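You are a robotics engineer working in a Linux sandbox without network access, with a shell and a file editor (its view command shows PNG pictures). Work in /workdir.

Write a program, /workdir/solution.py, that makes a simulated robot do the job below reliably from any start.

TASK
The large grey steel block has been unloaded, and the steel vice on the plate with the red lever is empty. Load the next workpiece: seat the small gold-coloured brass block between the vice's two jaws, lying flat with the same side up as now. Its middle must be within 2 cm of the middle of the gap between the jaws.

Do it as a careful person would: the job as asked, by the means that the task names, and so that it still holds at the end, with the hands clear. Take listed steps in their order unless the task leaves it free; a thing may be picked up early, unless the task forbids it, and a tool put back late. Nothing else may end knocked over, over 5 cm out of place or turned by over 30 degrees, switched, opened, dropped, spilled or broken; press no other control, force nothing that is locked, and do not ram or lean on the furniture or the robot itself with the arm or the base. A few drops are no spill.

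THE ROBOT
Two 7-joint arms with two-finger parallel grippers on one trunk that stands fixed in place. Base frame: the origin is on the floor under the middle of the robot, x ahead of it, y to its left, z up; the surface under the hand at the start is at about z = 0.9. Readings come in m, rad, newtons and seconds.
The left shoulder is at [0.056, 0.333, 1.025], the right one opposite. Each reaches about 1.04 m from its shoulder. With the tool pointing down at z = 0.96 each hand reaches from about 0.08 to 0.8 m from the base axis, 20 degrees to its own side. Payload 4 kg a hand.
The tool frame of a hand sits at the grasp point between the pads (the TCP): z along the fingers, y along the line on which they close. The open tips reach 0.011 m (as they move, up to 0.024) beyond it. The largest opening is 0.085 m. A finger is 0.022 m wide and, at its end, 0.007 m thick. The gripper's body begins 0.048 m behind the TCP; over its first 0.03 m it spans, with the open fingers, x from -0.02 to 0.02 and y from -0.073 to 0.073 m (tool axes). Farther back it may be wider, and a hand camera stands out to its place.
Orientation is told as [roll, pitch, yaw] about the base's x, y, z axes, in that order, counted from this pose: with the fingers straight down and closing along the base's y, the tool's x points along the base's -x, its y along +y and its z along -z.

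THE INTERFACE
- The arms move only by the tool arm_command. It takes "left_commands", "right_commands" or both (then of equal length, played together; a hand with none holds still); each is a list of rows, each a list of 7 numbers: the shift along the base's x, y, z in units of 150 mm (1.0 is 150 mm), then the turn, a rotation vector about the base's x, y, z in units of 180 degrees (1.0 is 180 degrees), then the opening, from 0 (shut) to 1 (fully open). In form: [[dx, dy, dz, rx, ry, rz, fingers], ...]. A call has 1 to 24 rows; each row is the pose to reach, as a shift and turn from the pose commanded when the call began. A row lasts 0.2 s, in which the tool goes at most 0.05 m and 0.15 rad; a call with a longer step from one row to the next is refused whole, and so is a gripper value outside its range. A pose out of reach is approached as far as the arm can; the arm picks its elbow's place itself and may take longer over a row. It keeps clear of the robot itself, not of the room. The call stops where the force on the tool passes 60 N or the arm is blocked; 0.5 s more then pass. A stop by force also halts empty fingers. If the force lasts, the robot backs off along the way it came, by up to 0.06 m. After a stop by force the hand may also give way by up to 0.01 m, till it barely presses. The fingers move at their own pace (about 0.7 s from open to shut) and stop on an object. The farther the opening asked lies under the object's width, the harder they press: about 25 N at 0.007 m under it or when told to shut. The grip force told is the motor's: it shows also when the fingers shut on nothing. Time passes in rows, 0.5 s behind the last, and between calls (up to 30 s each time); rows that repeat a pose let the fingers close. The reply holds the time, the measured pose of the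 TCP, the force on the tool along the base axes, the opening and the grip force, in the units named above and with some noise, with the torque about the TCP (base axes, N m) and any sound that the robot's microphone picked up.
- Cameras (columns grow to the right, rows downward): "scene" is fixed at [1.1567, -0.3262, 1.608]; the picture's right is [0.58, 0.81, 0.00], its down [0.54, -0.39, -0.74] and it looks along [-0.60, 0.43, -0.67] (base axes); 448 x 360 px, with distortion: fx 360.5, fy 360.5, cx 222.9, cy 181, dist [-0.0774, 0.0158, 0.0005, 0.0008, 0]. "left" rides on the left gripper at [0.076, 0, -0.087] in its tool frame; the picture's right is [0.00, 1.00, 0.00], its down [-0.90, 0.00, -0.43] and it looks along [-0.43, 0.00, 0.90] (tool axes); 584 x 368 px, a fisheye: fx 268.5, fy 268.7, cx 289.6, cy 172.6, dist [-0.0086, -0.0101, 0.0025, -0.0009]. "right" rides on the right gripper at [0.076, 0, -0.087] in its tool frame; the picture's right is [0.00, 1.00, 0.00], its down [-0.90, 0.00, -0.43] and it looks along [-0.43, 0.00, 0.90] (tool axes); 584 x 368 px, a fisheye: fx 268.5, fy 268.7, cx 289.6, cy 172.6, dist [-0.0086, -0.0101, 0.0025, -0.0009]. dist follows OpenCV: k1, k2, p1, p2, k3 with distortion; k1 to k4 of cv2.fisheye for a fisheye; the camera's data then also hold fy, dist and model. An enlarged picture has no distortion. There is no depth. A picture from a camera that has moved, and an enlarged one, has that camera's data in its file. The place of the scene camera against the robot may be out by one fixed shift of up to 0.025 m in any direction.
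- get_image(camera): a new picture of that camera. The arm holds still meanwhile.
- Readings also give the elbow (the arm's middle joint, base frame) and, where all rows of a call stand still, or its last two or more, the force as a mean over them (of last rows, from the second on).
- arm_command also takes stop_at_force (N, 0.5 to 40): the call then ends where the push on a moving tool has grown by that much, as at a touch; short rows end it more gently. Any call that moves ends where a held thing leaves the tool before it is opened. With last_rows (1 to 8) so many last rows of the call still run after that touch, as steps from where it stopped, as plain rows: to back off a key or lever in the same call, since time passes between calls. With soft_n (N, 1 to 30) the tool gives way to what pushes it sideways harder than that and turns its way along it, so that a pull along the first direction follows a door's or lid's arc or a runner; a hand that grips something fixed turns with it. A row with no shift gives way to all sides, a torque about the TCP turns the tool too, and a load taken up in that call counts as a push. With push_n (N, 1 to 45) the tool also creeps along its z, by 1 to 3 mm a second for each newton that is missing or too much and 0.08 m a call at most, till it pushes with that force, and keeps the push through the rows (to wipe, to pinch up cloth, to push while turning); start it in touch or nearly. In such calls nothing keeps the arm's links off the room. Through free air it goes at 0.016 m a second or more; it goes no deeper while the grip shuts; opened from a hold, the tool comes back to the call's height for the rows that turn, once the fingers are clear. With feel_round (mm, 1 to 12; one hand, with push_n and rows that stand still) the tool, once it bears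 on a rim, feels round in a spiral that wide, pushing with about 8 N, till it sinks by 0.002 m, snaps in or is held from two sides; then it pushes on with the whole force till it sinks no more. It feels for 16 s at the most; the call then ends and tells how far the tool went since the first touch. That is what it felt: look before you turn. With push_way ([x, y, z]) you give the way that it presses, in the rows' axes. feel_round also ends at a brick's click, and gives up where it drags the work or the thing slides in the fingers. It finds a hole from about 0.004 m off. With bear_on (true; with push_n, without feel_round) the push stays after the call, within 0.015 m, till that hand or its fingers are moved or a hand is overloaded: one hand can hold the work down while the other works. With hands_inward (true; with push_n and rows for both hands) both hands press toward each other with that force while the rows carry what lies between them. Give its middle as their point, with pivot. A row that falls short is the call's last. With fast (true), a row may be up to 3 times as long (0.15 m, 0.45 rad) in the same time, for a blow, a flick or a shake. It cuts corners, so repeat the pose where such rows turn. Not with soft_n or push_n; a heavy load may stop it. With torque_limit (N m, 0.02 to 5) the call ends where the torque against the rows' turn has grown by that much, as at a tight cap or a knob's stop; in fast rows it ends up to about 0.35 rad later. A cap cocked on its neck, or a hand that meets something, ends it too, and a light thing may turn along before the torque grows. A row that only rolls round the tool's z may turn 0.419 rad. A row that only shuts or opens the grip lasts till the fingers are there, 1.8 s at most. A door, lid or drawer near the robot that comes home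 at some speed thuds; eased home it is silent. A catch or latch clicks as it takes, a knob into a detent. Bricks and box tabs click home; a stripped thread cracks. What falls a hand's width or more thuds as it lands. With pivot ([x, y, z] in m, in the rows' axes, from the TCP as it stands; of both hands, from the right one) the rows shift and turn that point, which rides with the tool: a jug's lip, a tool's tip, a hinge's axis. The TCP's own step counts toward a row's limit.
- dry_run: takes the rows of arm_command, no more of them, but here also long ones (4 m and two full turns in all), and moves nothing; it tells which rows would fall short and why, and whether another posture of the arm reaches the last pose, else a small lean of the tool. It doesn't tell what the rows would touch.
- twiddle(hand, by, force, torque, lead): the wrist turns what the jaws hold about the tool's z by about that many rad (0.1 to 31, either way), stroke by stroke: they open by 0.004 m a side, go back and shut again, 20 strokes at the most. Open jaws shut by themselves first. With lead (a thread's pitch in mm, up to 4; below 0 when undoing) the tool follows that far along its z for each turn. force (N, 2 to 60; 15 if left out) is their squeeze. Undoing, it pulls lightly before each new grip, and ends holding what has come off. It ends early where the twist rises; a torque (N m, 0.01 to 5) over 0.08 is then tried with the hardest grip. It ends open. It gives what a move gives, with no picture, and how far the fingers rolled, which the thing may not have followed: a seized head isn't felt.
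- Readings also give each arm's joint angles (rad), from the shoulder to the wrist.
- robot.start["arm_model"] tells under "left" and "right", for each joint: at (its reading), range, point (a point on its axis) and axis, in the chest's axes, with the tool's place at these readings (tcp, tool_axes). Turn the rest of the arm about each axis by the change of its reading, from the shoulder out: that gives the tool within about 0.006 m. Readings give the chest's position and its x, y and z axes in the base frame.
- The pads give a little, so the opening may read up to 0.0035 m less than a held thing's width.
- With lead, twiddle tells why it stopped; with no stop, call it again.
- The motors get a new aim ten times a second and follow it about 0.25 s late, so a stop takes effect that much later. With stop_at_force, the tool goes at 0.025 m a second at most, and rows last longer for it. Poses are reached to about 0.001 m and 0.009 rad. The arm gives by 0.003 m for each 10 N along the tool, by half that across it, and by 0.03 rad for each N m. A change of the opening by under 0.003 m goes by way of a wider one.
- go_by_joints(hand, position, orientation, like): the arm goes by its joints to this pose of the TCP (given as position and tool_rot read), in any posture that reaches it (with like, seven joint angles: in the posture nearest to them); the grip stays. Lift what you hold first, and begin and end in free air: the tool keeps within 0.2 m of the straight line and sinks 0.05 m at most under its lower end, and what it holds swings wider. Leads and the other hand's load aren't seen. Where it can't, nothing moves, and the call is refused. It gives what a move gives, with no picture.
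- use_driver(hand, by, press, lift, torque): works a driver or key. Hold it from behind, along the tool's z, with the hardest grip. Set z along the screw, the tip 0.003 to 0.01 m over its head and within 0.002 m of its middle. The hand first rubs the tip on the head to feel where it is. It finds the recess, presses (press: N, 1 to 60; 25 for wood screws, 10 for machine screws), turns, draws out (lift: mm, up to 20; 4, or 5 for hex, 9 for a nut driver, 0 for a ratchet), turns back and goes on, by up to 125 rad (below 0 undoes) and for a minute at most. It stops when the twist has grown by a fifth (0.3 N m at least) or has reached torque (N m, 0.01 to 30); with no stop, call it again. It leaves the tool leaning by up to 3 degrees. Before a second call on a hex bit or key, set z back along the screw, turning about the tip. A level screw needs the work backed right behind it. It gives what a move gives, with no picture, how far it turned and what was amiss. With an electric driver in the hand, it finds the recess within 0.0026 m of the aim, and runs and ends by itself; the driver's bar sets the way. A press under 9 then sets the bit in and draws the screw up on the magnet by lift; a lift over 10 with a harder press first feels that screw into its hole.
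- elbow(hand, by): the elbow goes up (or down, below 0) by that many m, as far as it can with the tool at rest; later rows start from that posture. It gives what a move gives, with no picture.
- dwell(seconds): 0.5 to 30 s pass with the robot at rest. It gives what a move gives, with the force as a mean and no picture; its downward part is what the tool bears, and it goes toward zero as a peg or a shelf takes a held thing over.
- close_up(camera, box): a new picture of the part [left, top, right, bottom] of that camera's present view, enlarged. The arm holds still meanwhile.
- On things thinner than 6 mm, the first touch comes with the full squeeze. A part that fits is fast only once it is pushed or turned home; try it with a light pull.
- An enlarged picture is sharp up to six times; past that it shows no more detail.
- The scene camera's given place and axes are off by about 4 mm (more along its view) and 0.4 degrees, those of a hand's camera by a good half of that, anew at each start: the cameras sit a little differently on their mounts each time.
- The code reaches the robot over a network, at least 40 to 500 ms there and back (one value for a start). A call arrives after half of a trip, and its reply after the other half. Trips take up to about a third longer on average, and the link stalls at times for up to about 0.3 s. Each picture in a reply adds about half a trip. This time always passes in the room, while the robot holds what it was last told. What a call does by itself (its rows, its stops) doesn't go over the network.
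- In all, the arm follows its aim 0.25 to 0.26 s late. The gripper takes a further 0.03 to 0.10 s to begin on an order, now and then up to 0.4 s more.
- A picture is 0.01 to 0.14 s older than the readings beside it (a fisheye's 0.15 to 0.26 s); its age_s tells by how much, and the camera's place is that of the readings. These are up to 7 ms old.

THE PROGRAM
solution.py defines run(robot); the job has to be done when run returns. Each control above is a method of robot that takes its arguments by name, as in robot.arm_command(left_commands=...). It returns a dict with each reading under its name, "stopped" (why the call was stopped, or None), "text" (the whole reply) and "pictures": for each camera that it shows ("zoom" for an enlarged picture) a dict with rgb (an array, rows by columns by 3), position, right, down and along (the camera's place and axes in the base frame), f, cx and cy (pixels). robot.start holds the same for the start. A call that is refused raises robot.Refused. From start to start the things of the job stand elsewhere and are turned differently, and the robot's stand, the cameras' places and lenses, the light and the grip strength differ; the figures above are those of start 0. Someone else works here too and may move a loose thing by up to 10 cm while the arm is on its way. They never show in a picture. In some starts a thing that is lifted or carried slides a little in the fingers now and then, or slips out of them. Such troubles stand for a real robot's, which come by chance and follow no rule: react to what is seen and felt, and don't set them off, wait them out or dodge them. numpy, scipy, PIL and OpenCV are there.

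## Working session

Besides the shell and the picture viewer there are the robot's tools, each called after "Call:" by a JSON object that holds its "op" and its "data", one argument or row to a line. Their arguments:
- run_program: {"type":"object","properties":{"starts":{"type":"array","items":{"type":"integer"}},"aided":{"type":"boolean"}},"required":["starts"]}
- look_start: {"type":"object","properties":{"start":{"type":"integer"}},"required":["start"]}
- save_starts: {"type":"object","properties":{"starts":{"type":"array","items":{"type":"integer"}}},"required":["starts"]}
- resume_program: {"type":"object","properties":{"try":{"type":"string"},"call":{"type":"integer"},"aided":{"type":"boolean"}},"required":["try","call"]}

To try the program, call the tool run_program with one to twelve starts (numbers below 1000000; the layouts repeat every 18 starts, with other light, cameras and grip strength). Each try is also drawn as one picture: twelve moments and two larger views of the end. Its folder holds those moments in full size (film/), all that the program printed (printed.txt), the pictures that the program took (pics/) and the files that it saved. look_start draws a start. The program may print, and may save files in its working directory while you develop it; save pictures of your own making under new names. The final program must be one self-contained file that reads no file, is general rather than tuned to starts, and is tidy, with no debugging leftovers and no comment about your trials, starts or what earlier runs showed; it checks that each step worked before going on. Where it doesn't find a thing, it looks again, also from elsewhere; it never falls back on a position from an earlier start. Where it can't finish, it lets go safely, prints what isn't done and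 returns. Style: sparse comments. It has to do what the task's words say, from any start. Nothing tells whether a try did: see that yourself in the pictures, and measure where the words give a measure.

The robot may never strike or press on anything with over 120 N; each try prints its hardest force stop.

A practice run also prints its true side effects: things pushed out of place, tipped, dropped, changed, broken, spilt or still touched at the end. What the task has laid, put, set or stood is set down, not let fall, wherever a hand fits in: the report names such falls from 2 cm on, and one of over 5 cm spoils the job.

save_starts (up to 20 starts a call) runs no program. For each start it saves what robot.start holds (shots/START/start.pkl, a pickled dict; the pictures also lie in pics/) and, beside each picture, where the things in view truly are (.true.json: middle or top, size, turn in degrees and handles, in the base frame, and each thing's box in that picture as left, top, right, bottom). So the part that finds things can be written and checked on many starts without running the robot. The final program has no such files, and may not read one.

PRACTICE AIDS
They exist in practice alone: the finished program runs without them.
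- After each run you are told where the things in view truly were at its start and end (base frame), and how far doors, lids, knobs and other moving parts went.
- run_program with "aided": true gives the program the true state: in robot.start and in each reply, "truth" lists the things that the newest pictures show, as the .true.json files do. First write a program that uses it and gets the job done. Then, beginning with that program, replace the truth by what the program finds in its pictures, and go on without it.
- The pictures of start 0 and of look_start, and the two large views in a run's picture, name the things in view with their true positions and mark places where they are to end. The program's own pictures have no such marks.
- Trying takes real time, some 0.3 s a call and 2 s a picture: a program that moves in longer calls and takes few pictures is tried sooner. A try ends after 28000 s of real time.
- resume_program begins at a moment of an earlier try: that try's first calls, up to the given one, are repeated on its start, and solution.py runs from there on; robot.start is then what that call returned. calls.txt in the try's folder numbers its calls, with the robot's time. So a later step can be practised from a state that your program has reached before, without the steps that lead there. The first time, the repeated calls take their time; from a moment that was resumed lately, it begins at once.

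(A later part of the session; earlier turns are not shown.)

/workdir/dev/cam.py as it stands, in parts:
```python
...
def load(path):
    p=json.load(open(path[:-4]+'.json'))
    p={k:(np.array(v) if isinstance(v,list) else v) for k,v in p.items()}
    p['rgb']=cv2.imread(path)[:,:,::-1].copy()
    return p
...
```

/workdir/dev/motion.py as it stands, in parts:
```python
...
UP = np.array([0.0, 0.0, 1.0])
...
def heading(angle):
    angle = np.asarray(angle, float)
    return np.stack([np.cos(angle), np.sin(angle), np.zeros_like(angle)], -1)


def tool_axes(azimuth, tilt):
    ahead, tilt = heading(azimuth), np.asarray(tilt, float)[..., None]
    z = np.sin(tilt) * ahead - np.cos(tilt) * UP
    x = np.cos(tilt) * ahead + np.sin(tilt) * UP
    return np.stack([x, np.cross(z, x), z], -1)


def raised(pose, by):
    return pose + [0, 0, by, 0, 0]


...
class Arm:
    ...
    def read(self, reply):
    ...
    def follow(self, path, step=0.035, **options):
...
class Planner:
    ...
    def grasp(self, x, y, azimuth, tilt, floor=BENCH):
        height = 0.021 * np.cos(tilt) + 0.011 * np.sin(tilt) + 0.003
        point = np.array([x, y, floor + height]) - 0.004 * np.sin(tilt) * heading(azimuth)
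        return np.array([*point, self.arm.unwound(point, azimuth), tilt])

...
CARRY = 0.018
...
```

Call:
{"op": "run_program", "data": {
  "starts": [0,1],
  "aided": true
}}

```text
start 0: the program ran to its end; ended at 98 s after 60 calls; force stops 0; side effects: none; picture: runs/007_start0/film.png
truly, at the start (base frame, m): brass blank middle [0.365, 0.137, 0.915], turned -39.0 degrees; vice jaws top [0.95, 0.05, 1.012], turned -109.0 degrees; large grey steel block middle [0.38, 0.35, 0.983], turned -90.0 degrees; red T-handle vice wrench middle [0.599, -0.053, 0.912], turned -85.0 degrees; swarf curl middle [0.57, -0.172, 0.909], turned -99.0 degrees; blue shop rag middle [0.622, 0.418, 0.901]; swarf tin middle [0.59, -0.172, 0.925], turned -90.0 degrees
truly, at the end (base frame, m): brass blank middle [0.951, 0.052, 1.024], turned -19.0 degrees; vice jaws top [0.95, 0.05, 1.012], turned -109.0 degrees; front vice jaw middle [0.91, 0.064, 0.996], slid to 0.0004 (shut -0.012, open 0.022); brass vice spindle middle [0.947, 0.051, 0.969], turned to -64.8 degrees (shut -3960.0, open 2160.0); steel centring vice middle [0.95, 0.05, 0.945], turned -109.0 degrees; back vice jaw middle [0.99, 0.036, 0.996], slid to 0.0004 (shut -0.012, open 0.022); red plate lock lever middle [0.881, -0.076, 0.923], turned to 0.0 degrees (shut 0.0, open 60.0); red T-handle vice wrench middle [0.599, -0.053, 0.912], turned -85.0 degrees; swarf curl middle [0.61, -0.175, 0.909], turned -81.0 degrees; swarf tin middle [0.59, -0.172, 0.925], turned -90.0 degrees; swarf curl middle [0.597, -0.172, 0.909], turned -87.0 degrees; blue shop rag middle [0.622, 0.418, 0.901]; swarf curl middle [0.583, -0.175, 0.909], turned -93.0 degrees; swarf curl middle [0.57, -0.172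, 0.909], turned -99.0 degrees
truly, parts that move: front vice jaw slides from -12 (shut) to 22 (open) mm: 0.4 at the start, 0.4 to 0.4 on the way, 0.4 at the end; red plate lock lever turns from 0 (shut) to 60 (open) degrees: 0 at the start, 0 to 0 on the way, 0 at the end; brass vice spindle turns from -3960 (shut) to 2160 (open) degrees: -65 at the start, -65 to -64.8 on the way, -64.8 at the end; back vice jaw slides from -12 (shut) to 22 (open) mm: 0.4 at the start, 0.4 to 0.4 on the way, 0.4 at the end
84  0.887  0.813  1.751 -0.543 -2.396] elbow [0.379, 0.1336, 1.2165] F [-1.2 -0.4 -7.2] w 0.0499 None
PIC over [0.952, 0.049, 1.026] -19.0 1 seen
   cmd 3 [ 0.947   0.0507  1.0347 -0.3281  1.06  ] q [ 0.576  1.086  0.892  0.813  1.758 -0.545 -2.405] elbow [0.377, 0.1354, 1.2183] F [ 0.9 -0.1 -5.7] w 0.0499 stopped in row 3 (left hand): the arm was blocked; the commanded pose is now the measured one
PIC above [0.952, 0.049, 1.027] -19.0 1 seen
   cmd 3 [ 0.947   0.0506  1.0348 -0.3284  1.054 ] q [ 0.576  1.086  0.899  0.808  1.763 -0.552 -2.417] elbow [0.3799, 0.1313, 1.216] F [ 7.  -2.4 -7.2] w 0.0499 None
   cmd 3 [ 0.9466  0.051   1.036  -0.3319  1.054 ] q [ 0.574  1.082  0.895  0.81   1.759 -0.555 -2.412] elbow [0.3802, 0.1338, 1.2155] F [11.4 -3.5 -6.5] w 0.0499 None
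   cmd 3 [ 0.9447  0.0515  1.0389 -0.3348  1.061 ] q [ 0.576  1.072  0.885  0.827  1.747 -0.548 -2.386] elbow [0.3756, 0.1305, 1.221] F [ 9.8 -4.1 -5.7] w 0.0499 None
   cmd 3 [ 0.9441  0.0519  1.0404 -0.3342  1.054 ] q [ 0.576  1.072  0.894  0.82   1.758 -0.56  -2.403] elbow [0.3756, 0.1305, 1.221] F [ 8.3 -2.3 -6.5] w 0.0499 None
   cmd 3 [ 0.9441  0.0521  1.0395 -0.3339  1.052 ] q [ 0.574  1.073  0.894  0.817  1.758 -0.564 -2.407] elbow [0.3751, 0.1348, 1.2204] F [ 3.6 -1.5 -7.2] w 0.0499 None
PIC above [0.95, 0.05, 1.029] -19.0 8 seen
   cmd 11 [ 0.9442  0.0528  1.0368 -0.3313  1.072 ] q [ 0.576  1.066  0.862  0.85   1.719 -0.522 -2.34 ] elbow [0.3762, 0.1349, 1.2234] F [ 2.7 -0.9 -7.3] w 0.0499 stopped in row 7 (left hand): the force on the tool changed by as much as was asked; the commanded pose now lies on the row's line, as far along as the tool got
PIC touch [0.95, 0.051, 1.027] -19.0 9 seen
   cmd 1 [ 0.9436  0.0535  1.0402 -0.3218  1.08  ] q [ 0.581  1.061  0.862  0.862  1.714 -0.51  -2.337] elbow [0.3704, 0.1337, 1.2255] F [-0.3 -0.8 -0.5] w 0.071 None
PIC let_go [0.951, 0.052, 1.024] -19.0 10 seen
   cmd 7 [ 0.9086  0.0631  1.064  -0.3345  1.084 ] q [ 0.623  0.939  0.817  1.044  1.658 -0.49  -2.168] elbow [0.3438, 0.1352, 1.2677] F [0.3 0.  0.2] w 0.071 None
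   cmd 1 [ 0.9086  0.0631  1.0639 -0.3365  1.084 ] q [ 0.623  0.941  0.817  1.042  1.658 -0.49  -2.168] elbow [0.3438, 0.1352, 1.2677] F [-0.3  0.4  0. ] w 0.0853 None
PIC check [0.951, 0.052, 1.024] -19.0 10 seen
   cmd 9 [ 0.7584  0.1164  1.1142 -0.3357  1.086 ] q [ 0.791  0.517  0.785  1.637  1.442 -0.386 -1.641] elbow [0.2151, 0.1828, 1.3887] F [ 0.   0.6 -0.5] w 0.0853 None
PIC end [0.951, 0.052, 1.024] -19.0 10 seen

start 1: the program ran to its end; ended at 69 s after 38 calls; force stops 0; side effects: vice wrench is still touched; picture: runs/007_start1/film.png
truly, at the start (base frame, m): brass blank middle [0.574, 0.086, 0.915], turned 48.0 degrees; vice jaws top [0.95, 0.0, 1.012], turned -109.0 degrees; large grey steel block middle [0.38, 0.3, 0.983], turned -90.0 degrees; blue shop rag middle [0.622, 0.368, 0.901]; red T-handle vice wrench middle [0.599, -0.068, 0.912], turned -85.0 degrees; swarf tin middle [0.59, -0.187, 0.925], turned -90.0 degrees; paint brush middle [0.58, -0.377, 0.908], turned -82.0 degrees
truly, at the end (base frame, m): brass blank middle [0.623, -0.056, 0.915], turned -20.0 degrees; vice jaws top [0.95, 0.0, 1.012], turned -109.0 degrees; red T-handle vice wrench middle [0.597, -0.094, 0.912], turned -102.0 degrees; swarf tin middle [0.59, -0.187, 0.925], turned -90.0 degrees; swarf curl middle [0.597, -0.187, 0.909], turned -87.0 degrees; swarf curl middle [0.61, -0.19, 0.909], turned -81.0 degrees; swarf curl middle [0.583, -0.19, 0.909], turned -93.0 degrees; swarf curl middle [0.57, -0.187, 0.909], turned -99.0 degrees; red plate lock lever middle [0.881, -0.126, 0.923], turned to 0.0 degrees (shut 0.0, open 60.0); aluminium blank middle [0.76, -0.307, 0.92], turned -86.0 degrees; front vice jaw middle [0.91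, 0.014, 0.996], slid to 0.0004 (shut -0.012, open 0.022); paint brush middle [0.58, -0.377, 0.908], turned -82.0 degrees; brass vice spindle middle [0.947, 0.001, 0.969], turned to -65.0 degrees (shut -3960.0, open 2160.0); steel centring vice middle [0.95, 0.0, 0.945], turned -109.0 degrees; back vice jaw middle [0.99, -0.014, 0.996], slid to 0.0004 (shut -0.012, open 0.022); aluminium blank middle [0.75, -0.427, 0.92], turned -96.0 degrees
truly, parts that move: front vice jaw slides from -12 (shut) to 22 (open) mm: 0.4 at the start, 0.4 to 0.4 on the way, 0.4 at the end; brass vice spindle turns from -3960 (shut) to 2160 (open) degrees: -65 at the start, -65 to -65 on the way, -65 at the end; red plate lock lever turns from 0 (shut) to 60 (open) degrees: 0 at the start, 0 to 0 on the way, 0 at the end; back vice jaw slides from -12 (shut) to 22 (open) mm: 0.4 at the start, 0.4 to 0.4 on the way, 0.4 at the end
  ] q [ 0.717  0.691  0.574  1.258 -0.19   1.168 -0.962] elbow [0.2669, 0.1572, 1.347] F [ 0.6 -0.7  0. ] w 0.0744 None
   cmd 11 [0.6117 0.1511 0.9257 0.7452 0.209 ] q [ 0.728  0.717  0.586  1.323 -0.218  1.087 -0.939] elbow [0.2739, 0.1502, 1.3372] F [-0.4  1.   0.2] w 0.0744 None
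PIC around [0.613, 0.151, 0.915] 43.0 0 seen
   cmd 1 [0.6114 0.1514 0.9261 0.7472 0.209 ] q [ 0.728  0.716  0.586  1.325 -0.22   1.086 -0.937] elbow [0.273, 0.1495, 1.3412] F [-0.6 -1.2 -0.1] w 0.05 None
PIC gripped [0.612, 0.152, 0.915] 43.0 0 seen
   cmd 6 [0.6125 0.1507 0.9429 0.755  0.208 ] q [ 0.726  0.707  0.592  1.283 -0.211  1.14  -0.949] elbow [0.2704, 0.1497, 1.3399] F [-0.4  0.7 -8.3] w 0.05 None
PIC lifted [0.613, 0.151, 0.932] 44.0 0 seen
   cmd 18 [ 0.6234 -0.0569  0.9429 -0.3324  0.216 ] q [ 0.724  0.834  0.237  0.946 -0.138  1.168 -0.208] elbow [0.298, 0.1279, 1.3058] F [ 0.5  0.5 -6.9] w 0.05 None
PIC carried [0.624, -0.057, 0.932] -19.0 0 seen
   cmd 17 [ 0.6226 -0.0562  0.9309 -0.333   0.208 ] q [ 0.726  0.848  0.237  0.956 -0.134  1.152 -0.211] elbow [0.3016, 0.1257, 1.3018] F [ 0.2  0.2 -7.7] w 0.05 stopped in row 10 (left hand): the force on the tool changed by as much as was asked; the commanded pose now lies on the row's line, as far along as the tool got
   cmd 1 [ 0.623  -0.0574  0.9355 -0.332   0.213 ] q [ 0.724  0.843  0.236  0.951 -0.136  1.155 -0.209] elbow [0.2998, 0.1262, 1.3069] F [ 0.9 -0.7  2.7] w 0.075 None
   cmd 6 [ 0.6226 -0.0564  0.9923 -0.333   0.21  ] q [ 0.716  0.819  0.237  0.813 -0.126  1.321 -0.216] elbow [0.2958, 0.1351, 1.3122] F [-0.4  0.2  0.4] w 0.075 None
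PIC released [0.623, -0.056, 0.915] -20.0 0 seen
PLAN 0.15 [ 0.6196 -0.0548  0.9218 -0.3491  1.1345] None 0.05
route 0.03 0.9923
   cmd 12 [ 0.6198 -0.0549  0.9827 -0.3485  1.135 ] q [ 1.33   0.726  0.836  1.965 -0.051 -0.412 -0.534] elbow [0.1354, 0.0574, 1.3389] F [-0.1  0.8  0.5] w 0.0745 None
PIC hover [0.623, -0.056, 0.915] -20.0 0 seen
PIC hover_zoom [0.623, -0.056, 0.915] -20.0 0 seen
   cmd 3 [ 0.6198 -0.0553  0.9519 -0.3455  1.135 ] q [ 1.307  0.792  0.803  1.983 -0.079 -0.487 -0.553] elbow [0.1469, 0.038, 1.3164] F [ 0.3  0.1 -0.5] w 0.0745 None
   cmd 11 [ 0.6195 -0.0548  0.9351 -0.3466  1.138 ] q [ 1.292  0.831  0.784  1.993 -0.096 -0.536 -0.562] elbow [0.1524, 0.0285, 1.3062] F [ 1.4 -0.4  0.4] w 0.0745 stopped in row 8 (left hand): the force on the tool changed by as much as was asked; the commanded pose now lies on the row's line, as far along as the tool got
```

```bash
cd /workdir; cut -c1-200 runs/007_start1/printed.txt | sed 's/ elbow / e /'
```

```text
PIC start_scene [0.574, 0.086, 0.915] 48.0 0 seen
PIC start_left [0.574, 0.086, 0.915] 48.0 0 seen
PIC start_right [0.574, 0.086, 0.915] 48.0 0 seen
   cmd 17 [ 0.2793 -0.539   1.2394  1.7816  0.001 ] q [-0.15   0.     0.623  1.236  0.     1.909  2.555] e [0.0628, -0.336, 1.4465] F [ 0.5 -0.4  0. ] w 0.0851 None
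   cmd 2 [ 0.4063  0.2157  1.1999 -3.1416 -0.002 ] q [-0.332  0.218 -0.873  1.196  0.171  1.799  2.653] e [0.1399, 0.3658, 1.4378] F [ 0.1  0.  -0.4] w 0.0853 None
   swing [ 0.44    0.0595  1.22   -0.0019  0.148 ] q [ 0.763  0.318  0.148  0.923  0.04   1.782 -0.611] None
PIC survey1 [0.574, 0.086, 0.915] 48.0 0 seen
PIC scene2 [0.574, 0.086, 0.915] 48.0 0 seen
   cmd 10 [ 0.6289  0.04    1.1897 -0.0004  0.749 ] q [ 0.826  0.354  0.23   1.229  0.41   0.974 -0.763] e [0.1653, 0.2241, 1.4194] F [-0.4 -0.2  0.6] w 0.0853 None
PIC survey2 [0.574, 0.086, 0.915] 48.0 0 seen
   cmd 11 [ 0.8529  0.0358  1.0951 -0.3296  1.139 ] q [ 0.384  0.709  0.033  1.255  0.429  0.044 -0.461] e [0.3145, 0.2309, 1.3449] F [-0.8  0.6 -0.7] w 0.0853 None
PIC vice_far [0.574, 0.086, 0.915] 48.0 0 seen
PIC vice_far_zoom [0.574, 0.086, 0.915] 48.0 0 seen
   cmd 6 [ 0.9087  0.0125  1.0621 -0.3286  1.136 ] q [ 0.358  0.89  -0.028  0.997  0.429  0.129 -0.426] e [0.3681, 0.2204, 1.2903] F [ 0.  -0.7  0.8] w 0.0853 None
PIC vice_near [0.574, 0.086, 0.915] 48.0 0 seen
PIC vice_near_zoom [0.574, 0.086, 0.915] 48.0 0 seen
   cmd 8 [ 0.7943  0.054   1.0729 -0.3334  1.133 ] q [ 0.492  0.602  0.194  1.536  0.372 -0.133 -0.468] e [0.2711, 0.2228, 1.3722] F [-0.1  1.3  0.2] w 0.0853 None
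PLAN 0.01 [0.5734 0.0854 0.9258 0.8378 0.2094] [ 0.6229 -0.0566  0.9258 -0.3316  0.2094] 0.05
route 0.1 1.0729
   cmd 17 [0.5739 0.0847 0.9854 0.842  0.204 ] q [ 0.866  0.681  0.618  1.19  -0.187  1.3   -1.171] e [0.2363, 0.1321, 1.3485] F [ 0.1 -0.1 -0.2] w 0.0744 None
PIC hover [0.613, 0.151, 0.915] 43.0 0 seen
PIC hover_zoom [0.613, 0.151, 0.915] 43.0 0 seen
MOVED [ 0.039   0.065  -0.0873]
PLAN 0.0 [0.6124 0.1504 0.9258 0.7505 0.2094] [ 0.6229 -0.0566  0.9258 -0.3316  0.2094] 0.05
route 0.01 0.9858281282144052
   cmd 7 [0.6131 0.1498 0.986  0.7456 0.21  ] q [ 0.716  0.667  0.583  1.203 -0.182  1.244 -0.955] e [0.2613, 0.162, 1.3507] F [-0.5 -0.1  0.3] w 0.0744 None
PIC hover [0.613, 0.151, 0.915] 43.0 0 seen
PIC hover_zoom [0.613, 0.151, 0.915] 43.0 0 seen
   cmd 3 [0.6135 0.15   0.9559 0.7532 0.21  ] q [ 0.717  0.691  0.574  1.258 -0.19   1.168 -0.962] e [0.2669, 0.1572, 1.347] F [ 0.6 -0.7  0. ] w 0.0744 None
   cmd 11 [0.6117 0.1511 0.9257 0.7452 0.209 ] q [ 0.728  0.717  0.586  1.323 -0.218  1.087 -0.939] e [0.2739, 0.1502, 1.3372] F [-0.4  1.   0.2] w 0.0744 None
PIC around [0.613, 0.151, 0.915] 43.0 0 seen
   cmd 1 [0.6114 0.1514 0.9261 0.7472 0.209 ] q [ 0.728  0.716  0.586  1.325 -0.22   1.086 -0.937] e [0.273, 0.1495, 1.3412] F [-0.6 -1.2 -0.1] w 0.05 None
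PIC gripped [0.612, 0.152, 0.915] 43.0 0 seen
   cmd 6 [0.6125 0.1507 0.9429 0.755  0.208 ] q [ 0.726  0.707  0.592  1.283 -0.211  1.14  -0.949] e [0.2704, 0.1497, 1.3399] F [-0.4  0.7 -8.3] w 0.05 None
PIC lifted [0.613, 0.151, 0.932] 44.0 0 seen
   cmd 18 [ 0.6234 -0.0569  0.9429 -0.3324  0.216 ] q [ 0.724  0.834  0.237  0.946 -0.138  1.168 -0.208] e [0.298, 0.1279, 1.3058] F [ 0.5  0.5 -6.9] w 0.05 None
PIC carried [0.624, -0.057, 0.932] -19.0 0 seen
   cmd 17 [ 0.6226 -0.0562  0.9309 -0.333   0.208 ] q [ 0.726  0.848  0.237  0.956 -0.134  1.152 -0.211] e [0.3016, 0.1257, 1.3018] F [ 0.2  0.2 -7.7] w 0.05 stopped in row 10 (left hand): the for
   cmd 1 [ 0.623  -0.0574  0.9355 -0.332   0.213 ] q [ 0.724  0.843  0.236  0.951 -0.136  1.155 -0.209] e [0.2998, 0.1262, 1.3069] F [ 0.9 -0.7  2.7] w 0.075 None
   cmd 6 [ 0.6226 -0.0564  0.9923 -0.333   0.21  ] q [ 0.716  0.819  0.237  0.813 -0.126  1.321 -0.216] e [0.2958, 0.1351, 1.3122] F [-0.4  0.2  0.4] w 0.075 None
PIC released [0.623, -0.056, 0.915] -20.0 0 seen
PLAN 0.15 [ 0.6196 -0.0548  0.9218 -0.3491  1.1345] None 0.05
route 0.03 0.9923
   cmd 12 [ 0.6198 -0.0549  0.9827 -0.3485  1.135 ] q [ 1.33   0.726  0.836  1.965 -0.051 -0.412 -0.534] e [0.1354, 0.0574, 1.3389] F [-0.1  0.8  0.5] w 0.0745 None
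PIC hover [0.623, -0.056, 0.915] -20.0 0 seen
PIC hover_zoom [0.623, -0.056, 0.915] -20.0 0 seen
   cmd 3 [ 0.6198 -0.0553  0.9519 -0.3455  1.135 ] q [ 1.307  0.792  0.803  1.983 -0.079 -0.487 -0.553] e [0.1469, 0.038, 1.3164] F [ 0.3  0.1 -0.5] w 0.0745 None
   cmd 11 [ 0.6195 -0.0548  0.9351 -0.3466  1.138 ] q [ 1.292  0.831  0.784  1.993 -0.096 -0.536 -0.562] e [0.1524, 0.0285, 1.3062] F [ 1.4 -0.4  0.4] w 0.0745 stopped in row 8 (left hand): the fo
```

```bash
cd /workdir; cut -c1-200 runs/007_start0/printed.txt | sed 's/ elbow / e /' | sed -n '4,52p'; cat runs/007_start0/calls.txt | sed -n '36,46p'
```

```text
   cmd 17 [ 0.2801 -0.5388  1.2398  1.7576 -0.    ] q [-0.093 -0.003  0.677  1.237  0.     1.906  2.527] e [0.0589, -0.336, 1.4474] F [ 0.6 -1.2  0. ] w 0.085 None
   cmd 2 [ 0.3763  0.2614  1.1999 -3.1436 -0.001 ] q [-0.841  0.48  -1.801  1.304  0.497  1.911  2.334] e [0.1771, 0.4781, 1.3974] F [-0.3  1.1 -0.9] w 0.0851 None
   swing [ 0.44    0.06    1.2202 -0.0013  0.15  ] q [ 0.752  0.318  0.127  0.923  0.052  1.782 -0.62 ] None
PIC survey1 [0.365, 0.137, 0.915] -39.0 0 seen
PIC scene2 [0.365, 0.137, 0.915] -39.0 0 seen
   cmd 10 [0.6299 0.0397 1.1911 0.0002 0.75  ] q [ 0.848  0.358  0.267  1.225  0.389  0.972 -0.749] e [0.1606, 0.2212, 1.419] F [ 0.  -0.9 -0.1] w 0.0851 None
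PIC survey2 [0.365, 0.137, 0.915] -39.0 0 seen
   cmd 12 [ 0.8534  0.0854  1.0927 -0.3269  1.084 ] q [ 0.209  0.686 -0.138  1.26   0.276  0.119 -0.19 ] e [0.3213, 0.2784, 1.3498] F [-0.3 -0.2 -0.5] w 0.0851 None
PIC vice_far [0.365, 0.137, 0.915] -39.0 0 seen
PIC vice_far_zoom [0.365, 0.137, 0.915] -39.0 0 seen
   cmd 6 [ 0.9071  0.0641  1.0636 -0.3338  1.08  ] q [ 0.213  0.857 -0.173  1.025  0.278  0.192 -0.157] e [0.3701, 0.2661, 1.2998] F [-0.5 -1.   0.5] w 0.0851 None
PIC vice_near [0.365, 0.137, 0.915] -39.0 0 seen
PIC vice_near_zoom [0.365, 0.137, 0.915] -39.0 0 seen
   cmd 8 [ 0.7957  0.1027  1.0741 -0.3338  1.08  ] q [ 0.218  0.572 -0.094  1.532  0.257 -0.044 -0.195] e [0.2843, 0.2861, 1.378] F [ 0.   0.9 -0.3] w 0.0851 None
PLAN 0.0 [ 0.365   0.137   0.924  -0.6807  0.    ] [ 0.6084  0.0407  0.924  -0.3316  0.    ] 0.05
route 0.0 1.0741
   cmd 17 [ 0.3643  0.136   0.9839 -0.6826 -0.    ] q [ 0.072  0.248 -0.604  1.838  0.155  1.105 -0.051] e [0.1572, 0.3306, 1.4345] F [ 0.4 -0.1  0.7] w 0.0744 None
PIC hover [0.365, 0.137, 0.915] -39.0 0 seen
PIC hover_zoom [0.365, 0.137, 0.915] -39.0 0 seen
   cmd 3 [ 0.3644  0.1367  0.9545 -0.6826 -0.    ] q [ 0.091  0.286 -0.59   1.897  0.185  1.012 -0.079] e [0.1753, 0.3251, 1.4296] F [-0.2 -0.9 -0.5] w 0.0744 None
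   cmd 11 [ 0.3664  0.1372  0.9244 -0.6826 -0.    ] q [ 0.113  0.337 -0.569  1.948  0.225  0.92  -0.113] e [0.1942, 0.3187, 1.422] F [ 0.   0.6 -0.6] w 0.0744 None
PIC around [0.365, 0.137, 0.915] -39.0 0 seen
   cmd 1 [ 0.3662  0.137   0.9246 -0.6826 -0.    ] q [ 0.113  0.337 -0.569  1.948  0.225  0.922 -0.113] e [0.1942, 0.3187, 1.422] F [ 0.7 -0.2  0.6] w 0.0501 None
PIC gripped [0.365, 0.138, 0.915] -39.0 0 seen
   cmd 6 [ 0.3651  0.1371  0.9418 -0.6826 -0.    ] q [ 0.101  0.305 -0.579  1.92   0.199  0.972 -0.089] e [0.1818, 0.3218, 1.4299] F [ 0.8  0.4 -6.5] w 0.0501 None
PIC lifted [0.364, 0.138, 0.932] -39.0 0 seen
   cmd 15 [ 0.6094  0.0411  0.9408 -0.3286  0.005 ] q [ 0.33   0.862 -0.387  0.92   0.295  1.4   -0.312] e [0.3623, 0.2324, 1.2979] F [-0.6 -0.1 -7.2] w 0.0501 None
PIC carried [0.608, 0.042, 0.931] -19.0 0 seen
   cmd 17 [ 0.6076  0.0413  0.9243 -0.3276 -0.003 ] q [ 0.33   0.876 -0.382  0.944  0.297  1.37  -0.316] e [0.3654, 0.2333, 1.2962] F [-0.4  0.  -3.5] w 0.0501 stopped in row 13 (left hand): the f
   cmd 1 [ 0.6078  0.0413  0.9244 -0.3276 -0.003 ] q [ 0.33   0.876 -0.382  0.944  0.297  1.37  -0.316] e [0.3654, 0.2333, 1.2962] F [0.2 0.3 0.3] w 0.075 None
   cmd 6 [ 0.6088  0.0406  0.9855 -0.3276 -0.003 ] q [ 0.351  0.848 -0.379  0.796  0.281  1.538 -0.29 ] e [0.3576, 0.2261, 1.3033] F [-0.7  0.2 -0.2] w 0.075 None
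PIC released [0.607, 0.042, 0.915] -19.0 0 seen
PLAN 0.11 [ 0.6037  0.0431  0.9226 -0.3316  1.0821] None 0.05
route 0.02 0.9855
   cmd 14 [ 0.6032  0.0436  0.9821 -0.3301  1.084 ] q [ 1.37   0.716  1.127  2.178  0.473 -0.599 -0.984] e [0.1251, 0.057, 1.3391] F [0.3 1.1 0. ] w 0.075 None
PIC hover [0.607, 0.042, 0.915] -19.0 0 seen
PIC hover_zoom [0.607, 0.042, 0.915] -19.0 0 seen
   cmd 3 [ 0.6046  0.0431  0.9521 -0.3301  1.084 ] q [ 1.337  0.803  1.094  2.197  0.407 -0.682 -0.977] e [0.1405, 0.0321, 1.3144] F [ 0.2  0.7 -0.3] w 0.075 None
   cmd 10 [ 0.6024  0.0436  0.9223 -0.3321  1.084 ] q [ 1.319  0.892  1.072  2.22   0.346 -0.766 -0.983] e [0.1501, 0.0105, 1.2884] F [-0.5  0.  -0.4] w 0.075 None
PIC around [0.607, 0.042, 0.915] -19.0 0 seen
   cmd 1 [ 0.6024  0.0434  0.9225 -0.3301  1.084 ] q [ 1.319  0.892  1.072  2.218  0.346 -0.764 -0.983] e [0.1501, 0.0105, 1.2884] F [ 0.4 -0.3 -1.2] w 0.0499 None
PIC gripped [0.607, 0.042, 0.915] -19.0 0 seen
   cmd 6 [ 0.6043  0.0424  0.94   -0.3327  1.079 ] q [ 1.326  0.834  1.082  2.201  0.389 -0.707 -0.981] e [0.1424, 0.0281, 1.3053] F [-0.1  0.2 -7.8] w 0.0499 None
PIC lifted [0.609, 0.041, 0.932] -19.0 0 seen
   cmd 14 [ 0.7949  0.1042  0.9769 -0.3327  1.079 ] q [ 0.794  0.853  0.876  1.667  0.855 -0.592 -1.257] e [0.2888, 0.1071, 1.2993] F [-0.6 -0.6 -7.2] w 0.0499 None
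   cmd 14 [ 0.9471  0.0504  1.0346 -0.3325  1.061 ] q [ 0.574  1.084  0.887  0.813  1.751 -0.543 -2.396] e [0.379, 0.1336, 1.2165] F [-1.2 -0.4 -7.2] w 0.0499 None
PIC over [0.952, 0.049, 1.026] -19.0 1 seen
   cmd 3 [ 0.947   0.0507  1.0347 -0.3281  1.06  ] q [ 0.576  1.086  0.892  0.813  1.758 -0.545 -2.405] e [0.377, 0.1354, 1.2183] F [ 0.9 -0.1 -5.7] w 0.0499 stopped in row 3 (left hand): the arm 
PIC above [0.952, 0.049, 1.027] -19.0 1 seen
36 64.2 s get_image
37 66.2 s arm_command
38 66.5 s close_up
39 68.7 s arm_command
40 69.0 s close_up
41 72.7 s arm_command
42 76.3 s arm_command
43 76.6 s close_up
44 78.7 s arm_command
45 79.0 s close_up
46 80.5 s arm_command
```

```bash
cd /workdir; cat dev/motion.py > solution.py; cat >> solution.py <<'EOF'
np.set_printoptions(precision=4, suppress=True, linewidth=220)
log = print
def run(robot):
    print(robot.start.keys())
    arm = Arm(robot, 'left'); arm.opening = 0.0
    P = Planner(arm); seat = np.array([0.95,0.05,1.012]); az=np.radians(-19); tilt=np.radians(62); n=heading(az)
    gate = raised(P.grasp(*(seat - 0.16 * n)[:2], az, tilt), CARRY)
    top = P.grasp(*seat[:2], az, tilt, seat[2] + 0.04)
    up = gate.copy(); up[2] = top[2]
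    def dw():
        for i in range(3):
            arm.read(robot.dwell(seconds=0.5)); print('      dwell', arm.pose, arm.force)
    print('gate', gate); arm.follow([gate], step=0.025); dw()
    print('up', up); arm.follow([up], step=0.025); dw()
    print('top', top); arm.follow([top], step=0.025); print(arm.reply['text']); dw()
    arm.follow([up], step=0.025); dw()
    r = robot.elbow(hand='left', by=0.2); arm.read(r); print('elbow', arm.pose, arm.joints, r['left_elbow'], r['stopped'], r['t']); dw()
    arm.follow([top], step=0.025); dw()
    r = robot.elbow(hand='left', by=0.2); arm.read(r); print('elbow', arm.pose, arm.joints, r['left_elbow'], r['stopped'], r['t']); dw()
EOF
```

```text
(no output)
```

Call:
{"op": "resume_program", "data": {
  "try": "007_start0",
  "call": 39,
  "aided": true
}}

```text
start 0: the program ran to its end; ended at 115 s after 28 calls; force stops 0; side effects: blank is still touched; picture: runs/008_start0/film.png
truly, at the start (base frame, m): brass blank middle [0.365, 0.137, 0.915], turned -39.0 degrees; vice jaws top [0.95, 0.05, 1.012], turned -109.0 degrees; large grey steel block middle [0.38, 0.35, 0.983], turned -90.0 degrees; red T-handle vice wrench middle [0.599, -0.053, 0.912], turned -85.0 degrees; swarf curl middle [0.57, -0.172, 0.909], turned -99.0 degrees; blue shop rag middle [0.622, 0.418, 0.901]; swarf tin middle [0.59, -0.172, 0.925], turned -90.0 degrees
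truly, at the end (base frame, m): brass blank middle [0.956, 0.048, 1.015], turned -19.0 degrees; vice jaws top [0.949, 0.05, 1.012], turned -109.0 degrees; front vice jaw middle [0.909, 0.064, 0.996], slid to 0.0004 (shut -0.012, open 0.022); back vice jaw middle [0.99, 0.036, 0.996], slid to 0.0004 (shut -0.012, open 0.022); steel centring vice middle [0.949, 0.05, 0.945], turned -109.0 degrees; red plate lock lever middle [0.881, -0.076, 0.923], turned to 0.0 degrees (shut 0.0, open 60.0); aluminium blank middle [0.76, -0.292, 0.92], turned -86.0 degrees; red T-handle vice wrench middle [0.599, -0.053, 0.912], turned -85.0 degrees; swarf curl middle [0.61, -0.175, 0.909], turned -81.0 degrees; swarf curl middle [0.597, -0.172, 0.909], turned -87.0 degrees; swarf tin middle [0.59, -0.172, 0.925], turned -90.0 degrees
truly, parts that move: front vice jaw slides from -12 (shut) to 22 (open) mm: 0.4 at the start, 0.4 to 0.4 on the way, 0.4 at the end; red plate lock lever turns from 0 (shut) to 60 (open) degrees: 0 at the start, 0 to 0 on the way, 0 at the end; brass vice spindle turns from -3960 (shut) to 2160 (open) degrees: -65 at the start, -65 to -65 on the way, -65 at the end; back vice jaw slides from -12 (shut) to 22 (open) mm: 0.4 at the start, 0.4 to 0.4 on the way, 0.4 at the end
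24.6
left_joint angles: [0.564, 1.087, 0.888, 0.777, 1.822, -0.572, -2.473]
left_elbow: [0.3808, 0.1357, 1.2132]
right_position: [0.2803, -0.5387, 1.2397]
right_tool_rot: [0.002, 0.0, -1.389]
right_contact_force: [0.5, 0.2, -0.9]
right_mean force: [0.22, 0.01, 0.13]
right_moment: [0.01, 0.02, 0.02]
right_grip_width: 0.085
right_grip_force: 0.1
right_joint angles: [-0.094, -0.003, 0.677, 1.237, 0.0, 1.906, 2.522]
right_elbow: [0.0629, -0.336, 1.4475]
left joints allow a turn about the tool's z of: [6.109, -0.524]
chest position: [0.0002, -0.0001, 1.0248]
chest axes: [[1.0, 0.0, -0.0002], [0.0, 1.0, 0.0], [0.0002, 0.0, 1.0]]
stops so far: 1
stopped in row 11 (left hand): the arm was blocked; the commanded pose is now the measured one
      dwell [ 0.947   0.0509  1.0343 -0.3288  1.038 ] [ 1.2 -1.7 -6.5]
      dwell [ 0.9471  0.051   1.0343 -0.3288  1.038 ] [ 1.7 -0.5 -6.5]
      dwell [ 0.9471  0.0511  1.0343 -0.3288  1.038 ] [ 0.9 -1.1 -5.3]
   cmd 11 [ 0.796   0.103   1.08   -0.3345  1.084 ] q [ 0.695  0.625  0.682  1.546  1.346 -0.37  -1.578] elbow [0.2572, 0.1753, 1.3626] F [ 0.3  0.  -6.9] w 0.05 None
      dwell [ 0.7959  0.1029  1.0797 -0.3345  1.084 ] [-0.2  0.8 -7.1]
      dwell [ 0.7959  0.1029  1.0798 -0.3345  1.084 ] [-1.3  0.  -7.9]
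      dwell [ 0.7959  0.1029  1.0798 -0.3345  1.084 ] [ 0.4  0.2 -7.5]
elbow [ 0.7958  0.1033  1.0794 -0.3345  1.084 ] [ 0.473  0.569  0.311  1.538  1.333 -0.19  -1.419] [0.2627, 0.2316, 1.3784] None 97.9
      dwell [ 0.7957  0.103   1.0796 -0.3345  1.084 ] [ 0.1 -0.2 -6.7]
      dwell [ 0.7958  0.1031  1.0796 -0.3345  1.084 ] [ 0.3  0.  -7.5]
      dwell [ 0.7957  0.103   1.0796 -0.3345  1.084 ] [-0.2  0.  -7.6]
   cmd 11 [ 0.9466  0.0507  1.0272 -0.3323  1.033 ] q [ 0.52   1.059  0.712  0.785  1.986 -0.499 -2.494] elbow [0.3839, 0.1539, 1.2271] F [-0.7  0.8 -5. ] w 0.05 stopped in row 11 (left hand): the arm was blocked; the commanded pose is now the measured one
      dwell [ 0.9465  0.0506  1.0272 -0.3323  1.033 ] [ 0.3  0.6 -6.2]
      dwell [ 0.9465  0.0506  1.0272 -0.3323  1.033 ] [-0.6  0.3 -6.4]
      dwell [ 0.9465  0.0506  1.0272 -0.3323  1.033 ] [ 0.7  0.4 -6.5]
elbow [ 0.9466  0.0505  1.0272 -0.334   1.033 ] [ 0.436  1.021  0.433  0.778  2.335 -0.408 -2.632] [0.3879, 0.1807, 1.2423] None 111.0
      dwell [ 0.9466  0.0505  1.0272 -0.334   1.033 ] [ 0.4  0.5 -6. ]
      dwell [ 0.9466  0.0505  1.0272 -0.334   1.033 ] [ 0.6  0.4 -5.5]
      dwell [ 0.9466  0.0505  1.0272 -0.3323  1.033 ] [ 0.3  0.5 -5.9]
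```

```bash
cd /workdir; cut -c1-220 runs/008_start0/printed.txt | head -32
```

```text
dict_keys(['stopped', 'text', 't', 'left_position', 'left_tool_rot', 'left_contact_force', 'left_mean force', 'left_moment', 'left_grip_width', 'left_grip_force', 'left_joint angles', 'left_elbow', 'right_position', 'rig
gate [ 0.7954  0.1032  0.9406 -0.3316  1.0821]
   cmd 13 [ 0.7956  0.1043  0.9395 -0.3372  1.078 ] q [ 0.784  0.927  0.869  1.688  0.74  -0.651 -1.175] elbow [0.305, 0.096, 1.2741] F [-0.8  0.5 -7. ] w 0.05 None
      dwell [ 0.7957  0.1043  0.9397 -0.3372  1.078 ] [-0.7 -0.7 -7.8]
      dwell [ 0.7957  0.1043  0.9397 -0.3372  1.078 ] [-0.9 -0.1 -7.6]
      dwell [ 0.7957  0.1043  0.9397 -0.3372  1.078 ] [-0.3  0.3 -7.5]
up [ 0.7954  0.1032  1.0746 -0.3316  1.0821]
   cmd 10 [ 0.7952  0.1032  1.0748 -0.3286  1.086 ] q [ 0.747  0.653  0.77   1.56   1.293 -0.412 -1.566] elbow [0.2534, 0.1599, 1.3561] F [-0.6 -0.7 -7.3] w 0.05 None
      dwell [ 0.7957  0.1032  1.0751 -0.3306  1.086 ] [-0.5 -1.  -7. ]
      dwell [ 0.7957  0.1032  1.0751 -0.3306  1.086 ] [-0.3  0.2 -7.1]
      dwell [ 0.7957  0.1032  1.0751 -0.3306  1.086 ] [ 0.3  0.7 -7.8]
top [ 0.9467  0.0511  1.0746 -0.3316  1.0821]
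   cmd 11 [ 0.9471  0.0508  1.0343 -0.33    1.037 ] q [ 0.564  1.087  0.888  0.777  1.822 -0.572 -2.473] elbow [0.3808, 0.1357, 1.2132] F [ 0.   0.6 -5.9] w 0.05 stopped in row 11 (left hand): the arm was blocked; the co
t: 84.6
left_position: [0.9471, 0.0508, 1.0343]
left_tool_rot: [-0.01, 1.037, 2.803]
left_contact_force: [0.0, 0.6, -5.9]
left_mean force: [0.47, -0.37, -7.11]
left_moment: [-0.04, -0.02, 0.0]
left_grip_width: 0.05
left_grip_force: 24.6
left_joint angles: [0.564, 1.087, 0.888, 0.777, 1.822, -0.572, -2.473]
left_elbow: [0.3808, 0.1357, 1.2132]
right_position: [0.2803, -0.5387, 1.2397]
right_tool_rot: [0.002, 0.0, -1.389]
right_contact_force: [0.5, 0.2, -0.9]
right_mean force: [0.22, 0.01, 0.13]
right_moment: [0.01, 0.02, 0.02]
right_grip_width: 0.085
right_grip_force: 0.1
right_joint angles: [-0.094, -0.003, 0.677, 1.237, 0.0, 1.906, 2.522]
right_elbow: [0.0629, -0.336, 1.4475]
```

View /workdir/runs/008_start0/film.png

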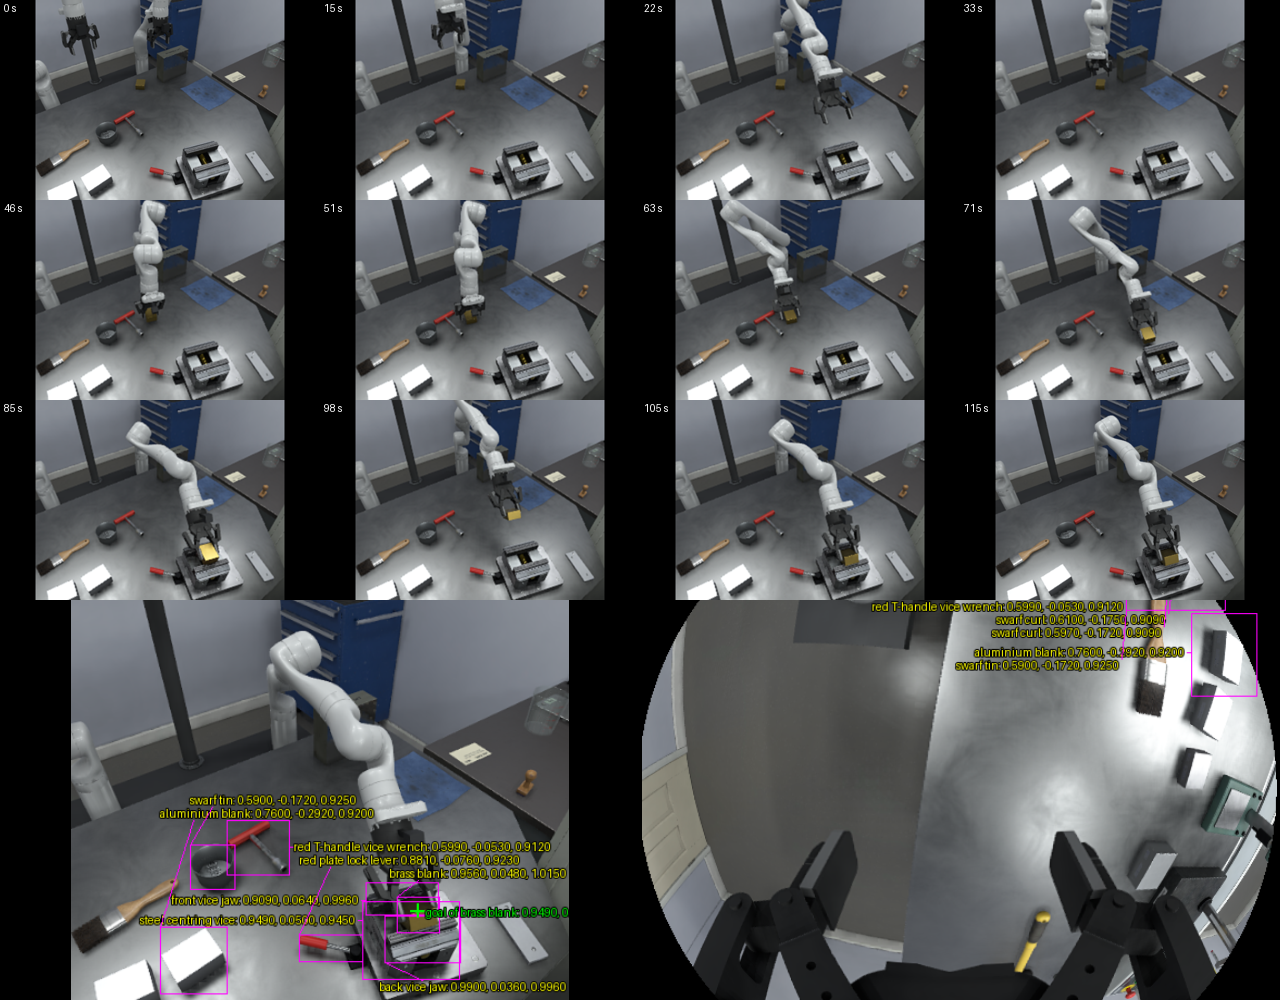

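```bash
cd /workdir; cat > dev/torque.py <<'EOF'
import pickle
exec(open('/workdir/dev/motion.py').read())
np.set_printoptions(precision=3,suppress=True,linewidth=200)
st=pickle.load(open('/workdir/shots/0/start.pkl','rb')); M=st['arm_model']['left']; C=np.array(st['chest position'])
def fk(q):
    R=np.eye(3); t=np.zeros(3); pts=[]; ax=[]
    for i in range(7):
        p=np.array(M['point'][i]); a=np.array(M['axis'][i]); pts.append(R@p+t+C); ax.append(R@a)
        Ri=Rotation.from_rotvec(a/np.linalg.norm(a)*(q[i]-M['at'][i])).as_matrix()
        t=t+R@(p-Ri@p); R=R@Ri
    return np.array(pts),np.array(ax),R@np.array(M['tcp'])+t+C
def tq(S,E,W,T,load):
    u=(E-S)/np.linalg.norm(E-S); f=(W-E)/np.linalg.norm(W-E); z=(T-W)/np.linalg.norm(T-W)
    ms=[(1.1636,S+.1*u),(1.1636,S+.328*u),(.93,E+.0755*f),(.678,E+.272*f),(.678,W+.0455*z),(.5,W+.135*z),(1.05,W+.215*z),(load,T)]
    e=u*[1,1,0]; e/=np.linalg.norm(e)
    return 9.81*sum(m*((p-S)@e) for m,p in ms)
if __name__=='__main__':
  for name,q,l in [('16 ok',[0.661,0.963,0.7,0.96,-1.112,0.4,0.627],.765),('16 first',[0.67,0.967,0.749,0.922,-1.089,0.45,0.571],.765),('0 fail',[0.564,1.087,0.888,0.777,1.822,-0.572,-2.473],.765),('0 fail b',[0.436,1.021,0.433,0.778,2.335,-0.408,-2.632],.765),('13 fail',[0.344,1.216,-0.211,0.171,0.248,0.869,-0.063],.765),('13 empty',[0.471,0.995,0.377,0.661,-0.449,0.569,0.168],0)]:
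    p,a,T=fk(q); print(name,T,round(tq(p[1],p[3],p[5],T,l),2))
  S=np.array([.056,.333,1.025])
  for v in [(0.9,0.05),(0.9,0),(0.9,-.05),(0.95,0.05),(0.95,0)]:
    print(v)
    for tilt in (55,62,70,76,82,90):
        z=tool_axes(np.radians(-19),np.radians(tilt))[:,2]; T=np.array([*v,1.045])-0.004*heading(np.radians(-19)); W=T-.3095*z
        d=np.linalg.norm(W-S); o=(W-S)/d; al=(.4208**2-.3143**2+d*d)/(2*d); r=np.sqrt(max(0,.4208**2-al*al))
        up=UP-o*o[2]; up/=np.linalg.norm(up); rt=np.cross(o,up)
        out=[]
        for sw in (-60,-30,0,20,40,60,75,90):
            E=S+al*o+r*(np.cos(np.radians(sw))*up+np.sin(np.radians(sw))*rt)
            out.append('%.1f(%.2f)'%(tq(S,E,W,T,.765),E[2]))
        print('  ',tilt,*out)
EOF
python3 dev/torque.py
```

```text
16 ok [0.899 0.001 1.045] 34.08
16 first [ 0.9   -0.001  1.057] 34.12
0 fail [0.947 0.05  1.035] 35.82
0 fail b [0.947 0.051 1.028] 36.22
13 fail [0.944 0.003 1.037] 38.13
13 empty [0.921 0.01  1.057] 29.17
(0.9, 0.05)
   55 33.5(1.22) 34.0(1.27) 34.4(1.29) 34.2(1.28) 33.8(1.26) 33.5(1.22) 33.5(1.18) 33.8(1.14)
   62 32.5(1.21) 33.2(1.28) 33.9(1.30) 33.6(1.29) 32.9(1.26) 32.5(1.21) 32.5(1.17) 32.8(1.12)
   70 31.7(1.20) 32.7(1.27) 33.6(1.30) 33.2(1.29) 32.3(1.25) 31.8(1.20) 31.7(1.15) 31.9(1.10)
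   76 31.4(1.19) 32.6(1.27) 33.5(1.29) 33.0(1.28) 32.1(1.24) 31.5(1.19) 31.3(1.14) 31.5(1.08)
   82 31.3(1.17) 32.6(1.25) 33.5(1.28) 33.1(1.27) 32.1(1.23) 31.4(1.17) 31.2(1.12) 31.2(1.06)
   90 31.5(1.15) 32.8(1.23) 33.8(1.26) 33.3(1.25) 32.4(1.21) 31.5(1.15) 31.2(1.10) 31.1(1.04)
(0.9, 0)
   55 34.7(1.21) 35.1(1.26) 35.4(1.27) 35.2(1.27) 34.8(1.24) 34.6(1.21) 34.6(1.17) 34.8(1.14)
   62 33.7(1.20) 34.3(1.26) 34.8(1.29) 34.5(1.28) 33.9(1.25) 33.5(1.20) 33.5(1.16) 33.7(1.12)
   70 33.0(1.19) 33.8(1.26) 34.4(1.29) 34.0(1.28) 33.2(1.24) 32.7(1.19) 32.6(1.15) 32.8(1.10)
   76 32.7(1.18) 33.6(1.25) 34.3(1.28) 33.9(1.27) 33.0(1.23) 32.3(1.18) 32.2(1.13) 32.3(1.08)
   82 32.5(1.17) 33.6(1.24) 34.4(1.27) 33.9(1.26) 32.9(1.22) 32.2(1.17) 32.0(1.12) 32.0(1.06)
   90 32.6(1.14) 33.9(1.22) 34.6(1.25) 34.1(1.24) 33.1(1.20) 32.3(1.14) 31.9(1.09) 31.9(1.04)
(0.9, -0.05)
   55 36.2(1.19) 36.4(1.23) 36.4(1.25) 36.3(1.24) 36.1(1.22) 35.9(1.19) 35.9(1.17) 36.1(1.14)
   62 35.2(1.19) 35.6(1.25) 35.8(1.26) 35.6(1.26) 35.1(1.23) 34.8(1.19) 34.7(1.16) 34.9(1.12)
   70 34.4(1.18) 35.0(1.25) 35.4(1.27) 35.0(1.26) 34.4(1.23) 33.9(1.18) 33.8(1.14) 33.9(1.10)
   76 34.1(1.17) 34.9(1.24) 35.3(1.26) 34.9(1.25) 34.1(1.22) 33.5(1.17) 33.3(1.13) 33.4(1.08)
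   82 33.9(1.16) 34.8(1.23) 35.3(1.26) 34.8(1.24) 34.0(1.21) 33.3(1.16) 33.0(1.11) 33.0(1.06)
   90 34.0(1.14) 35.0(1.21) 35.5(1.23) 35.0(1.22) 34.1(1.19) 33.3(1.14) 33.0(1.09) 32.9(1.04)
(0.95, 0.05)
   55 36.7(1.19) 36.9(1.22) 37.0(1.23) 37.0(1.23) 36.8(1.21) 36.8(1.19) 36.8(1.16) 36.9(1.14)
   62 35.6(1.19) 36.0(1.24) 36.4(1.25) 36.2(1.25) 35.9(1.22) 35.7(1.19) 35.7(1.16) 35.8(1.12)
   70 34.7(1.18) 35.4(1.24) 35.9(1.26) 35.7(1.25) 35.2(1.22) 34.8(1.18) 34.8(1.14) 34.9(1.10)
   76 34.3(1.17) 35.2(1.23) 35.8(1.26) 35.5(1.25) 34.9(1.22) 34.4(1.17) 34.3(1.13) 34.4(1.08)
   82 34.1(1.16) 35.1(1.22) 35.8(1.25) 35.5(1.24) 34.8(1.20) 34.3(1.16) 34.1(1.11) 34.1(1.06)
   90 34.1(1.13) 35.2(1.20) 36.0(1.23) 35.7(1.22) 35.0(1.18) 34.3(1.13) 34.0(1.09) 33.9(1.04)
(0.95, 0)
   55 37.9(1.17) 37.9(1.19) 37.9(1.20) 37.9(1.20) 37.9(1.18) 37.9(1.17) 37.9(1.15) 38.0(1.14)
   62 36.8(1.18) 37.0(1.22) 37.2(1.23) 37.1(1.23) 36.9(1.21) 36.7(1.18) 36.7(1.15) 36.8(1.12)
   70 35.9(1.17) 36.4(1.22) 36.7(1.24) 36.5(1.24) 36.1(1.21) 35.8(1.17) 35.7(1.14) 35.8(1.10)
   76 35.5(1.16) 36.1(1.22) 36.6(1.24) 36.3(1.23) 35.8(1.20) 35.3(1.16) 35.2(1.12) 35.3(1.08)
   82 35.3(1.15) 36.1(1.21) 36.6(1.23) 36.3(1.22) 35.7(1.19) 35.1(1.15) 34.9(1.11) 34.9(1.06)
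   90 35.3(1.13) 36.2(1.19) 36.7(1.21) 36.4(1.20) 35.7(1.17) 35.1(1.13) 34.8(1.08) 34.7(1.04)
```

```bash
cd /workdir; cat dev/motion.py > solution.py; cat >> solution.py <<'EOF'
np.set_printoptions(precision=4, suppress=True, linewidth=220)
log = lambda *a: None
def run(robot):
    arm = Arm(robot, 'left'); arm.opening = 0.0
    az=np.radians(-31); n=heading(az)
    def at(r,tilt,z=1.045): return np.array([*(arm.shoulder+r*n)[:2], z, az, np.radians(tilt)])
    arm.follow([raised(arm.pose,0.1)], step=0.025)
    for tilt, by in [(62,0.2),(62,-0.1),(72,-0.06),(72,0.3),(80,-0.12)]:
        arm.follow([at(0.86,tilt)], step=0.025)
        r = robot.elbow(hand='left', by=by); arm.read(r); print('elbow', tilt, by, arm.joints, r['left_elbow'], r['stopped'])
        for rad in np.arange(0.90,0.975,0.008):
            g=at(rad,tilt); ok=arm.follow([g], step=0.015)
            print('R', round(rad,3), 'err', (arm.position-g[:3]).round(4), 'q', arm.joints.tolist(), 'ez', arm.reply['left_elbow'][2], arm.reply['t'], '' if ok else 'STOP')
            if not ok or arm.position[2]<g[2]-0.008: break
EOF
```

```text
(no output)
```

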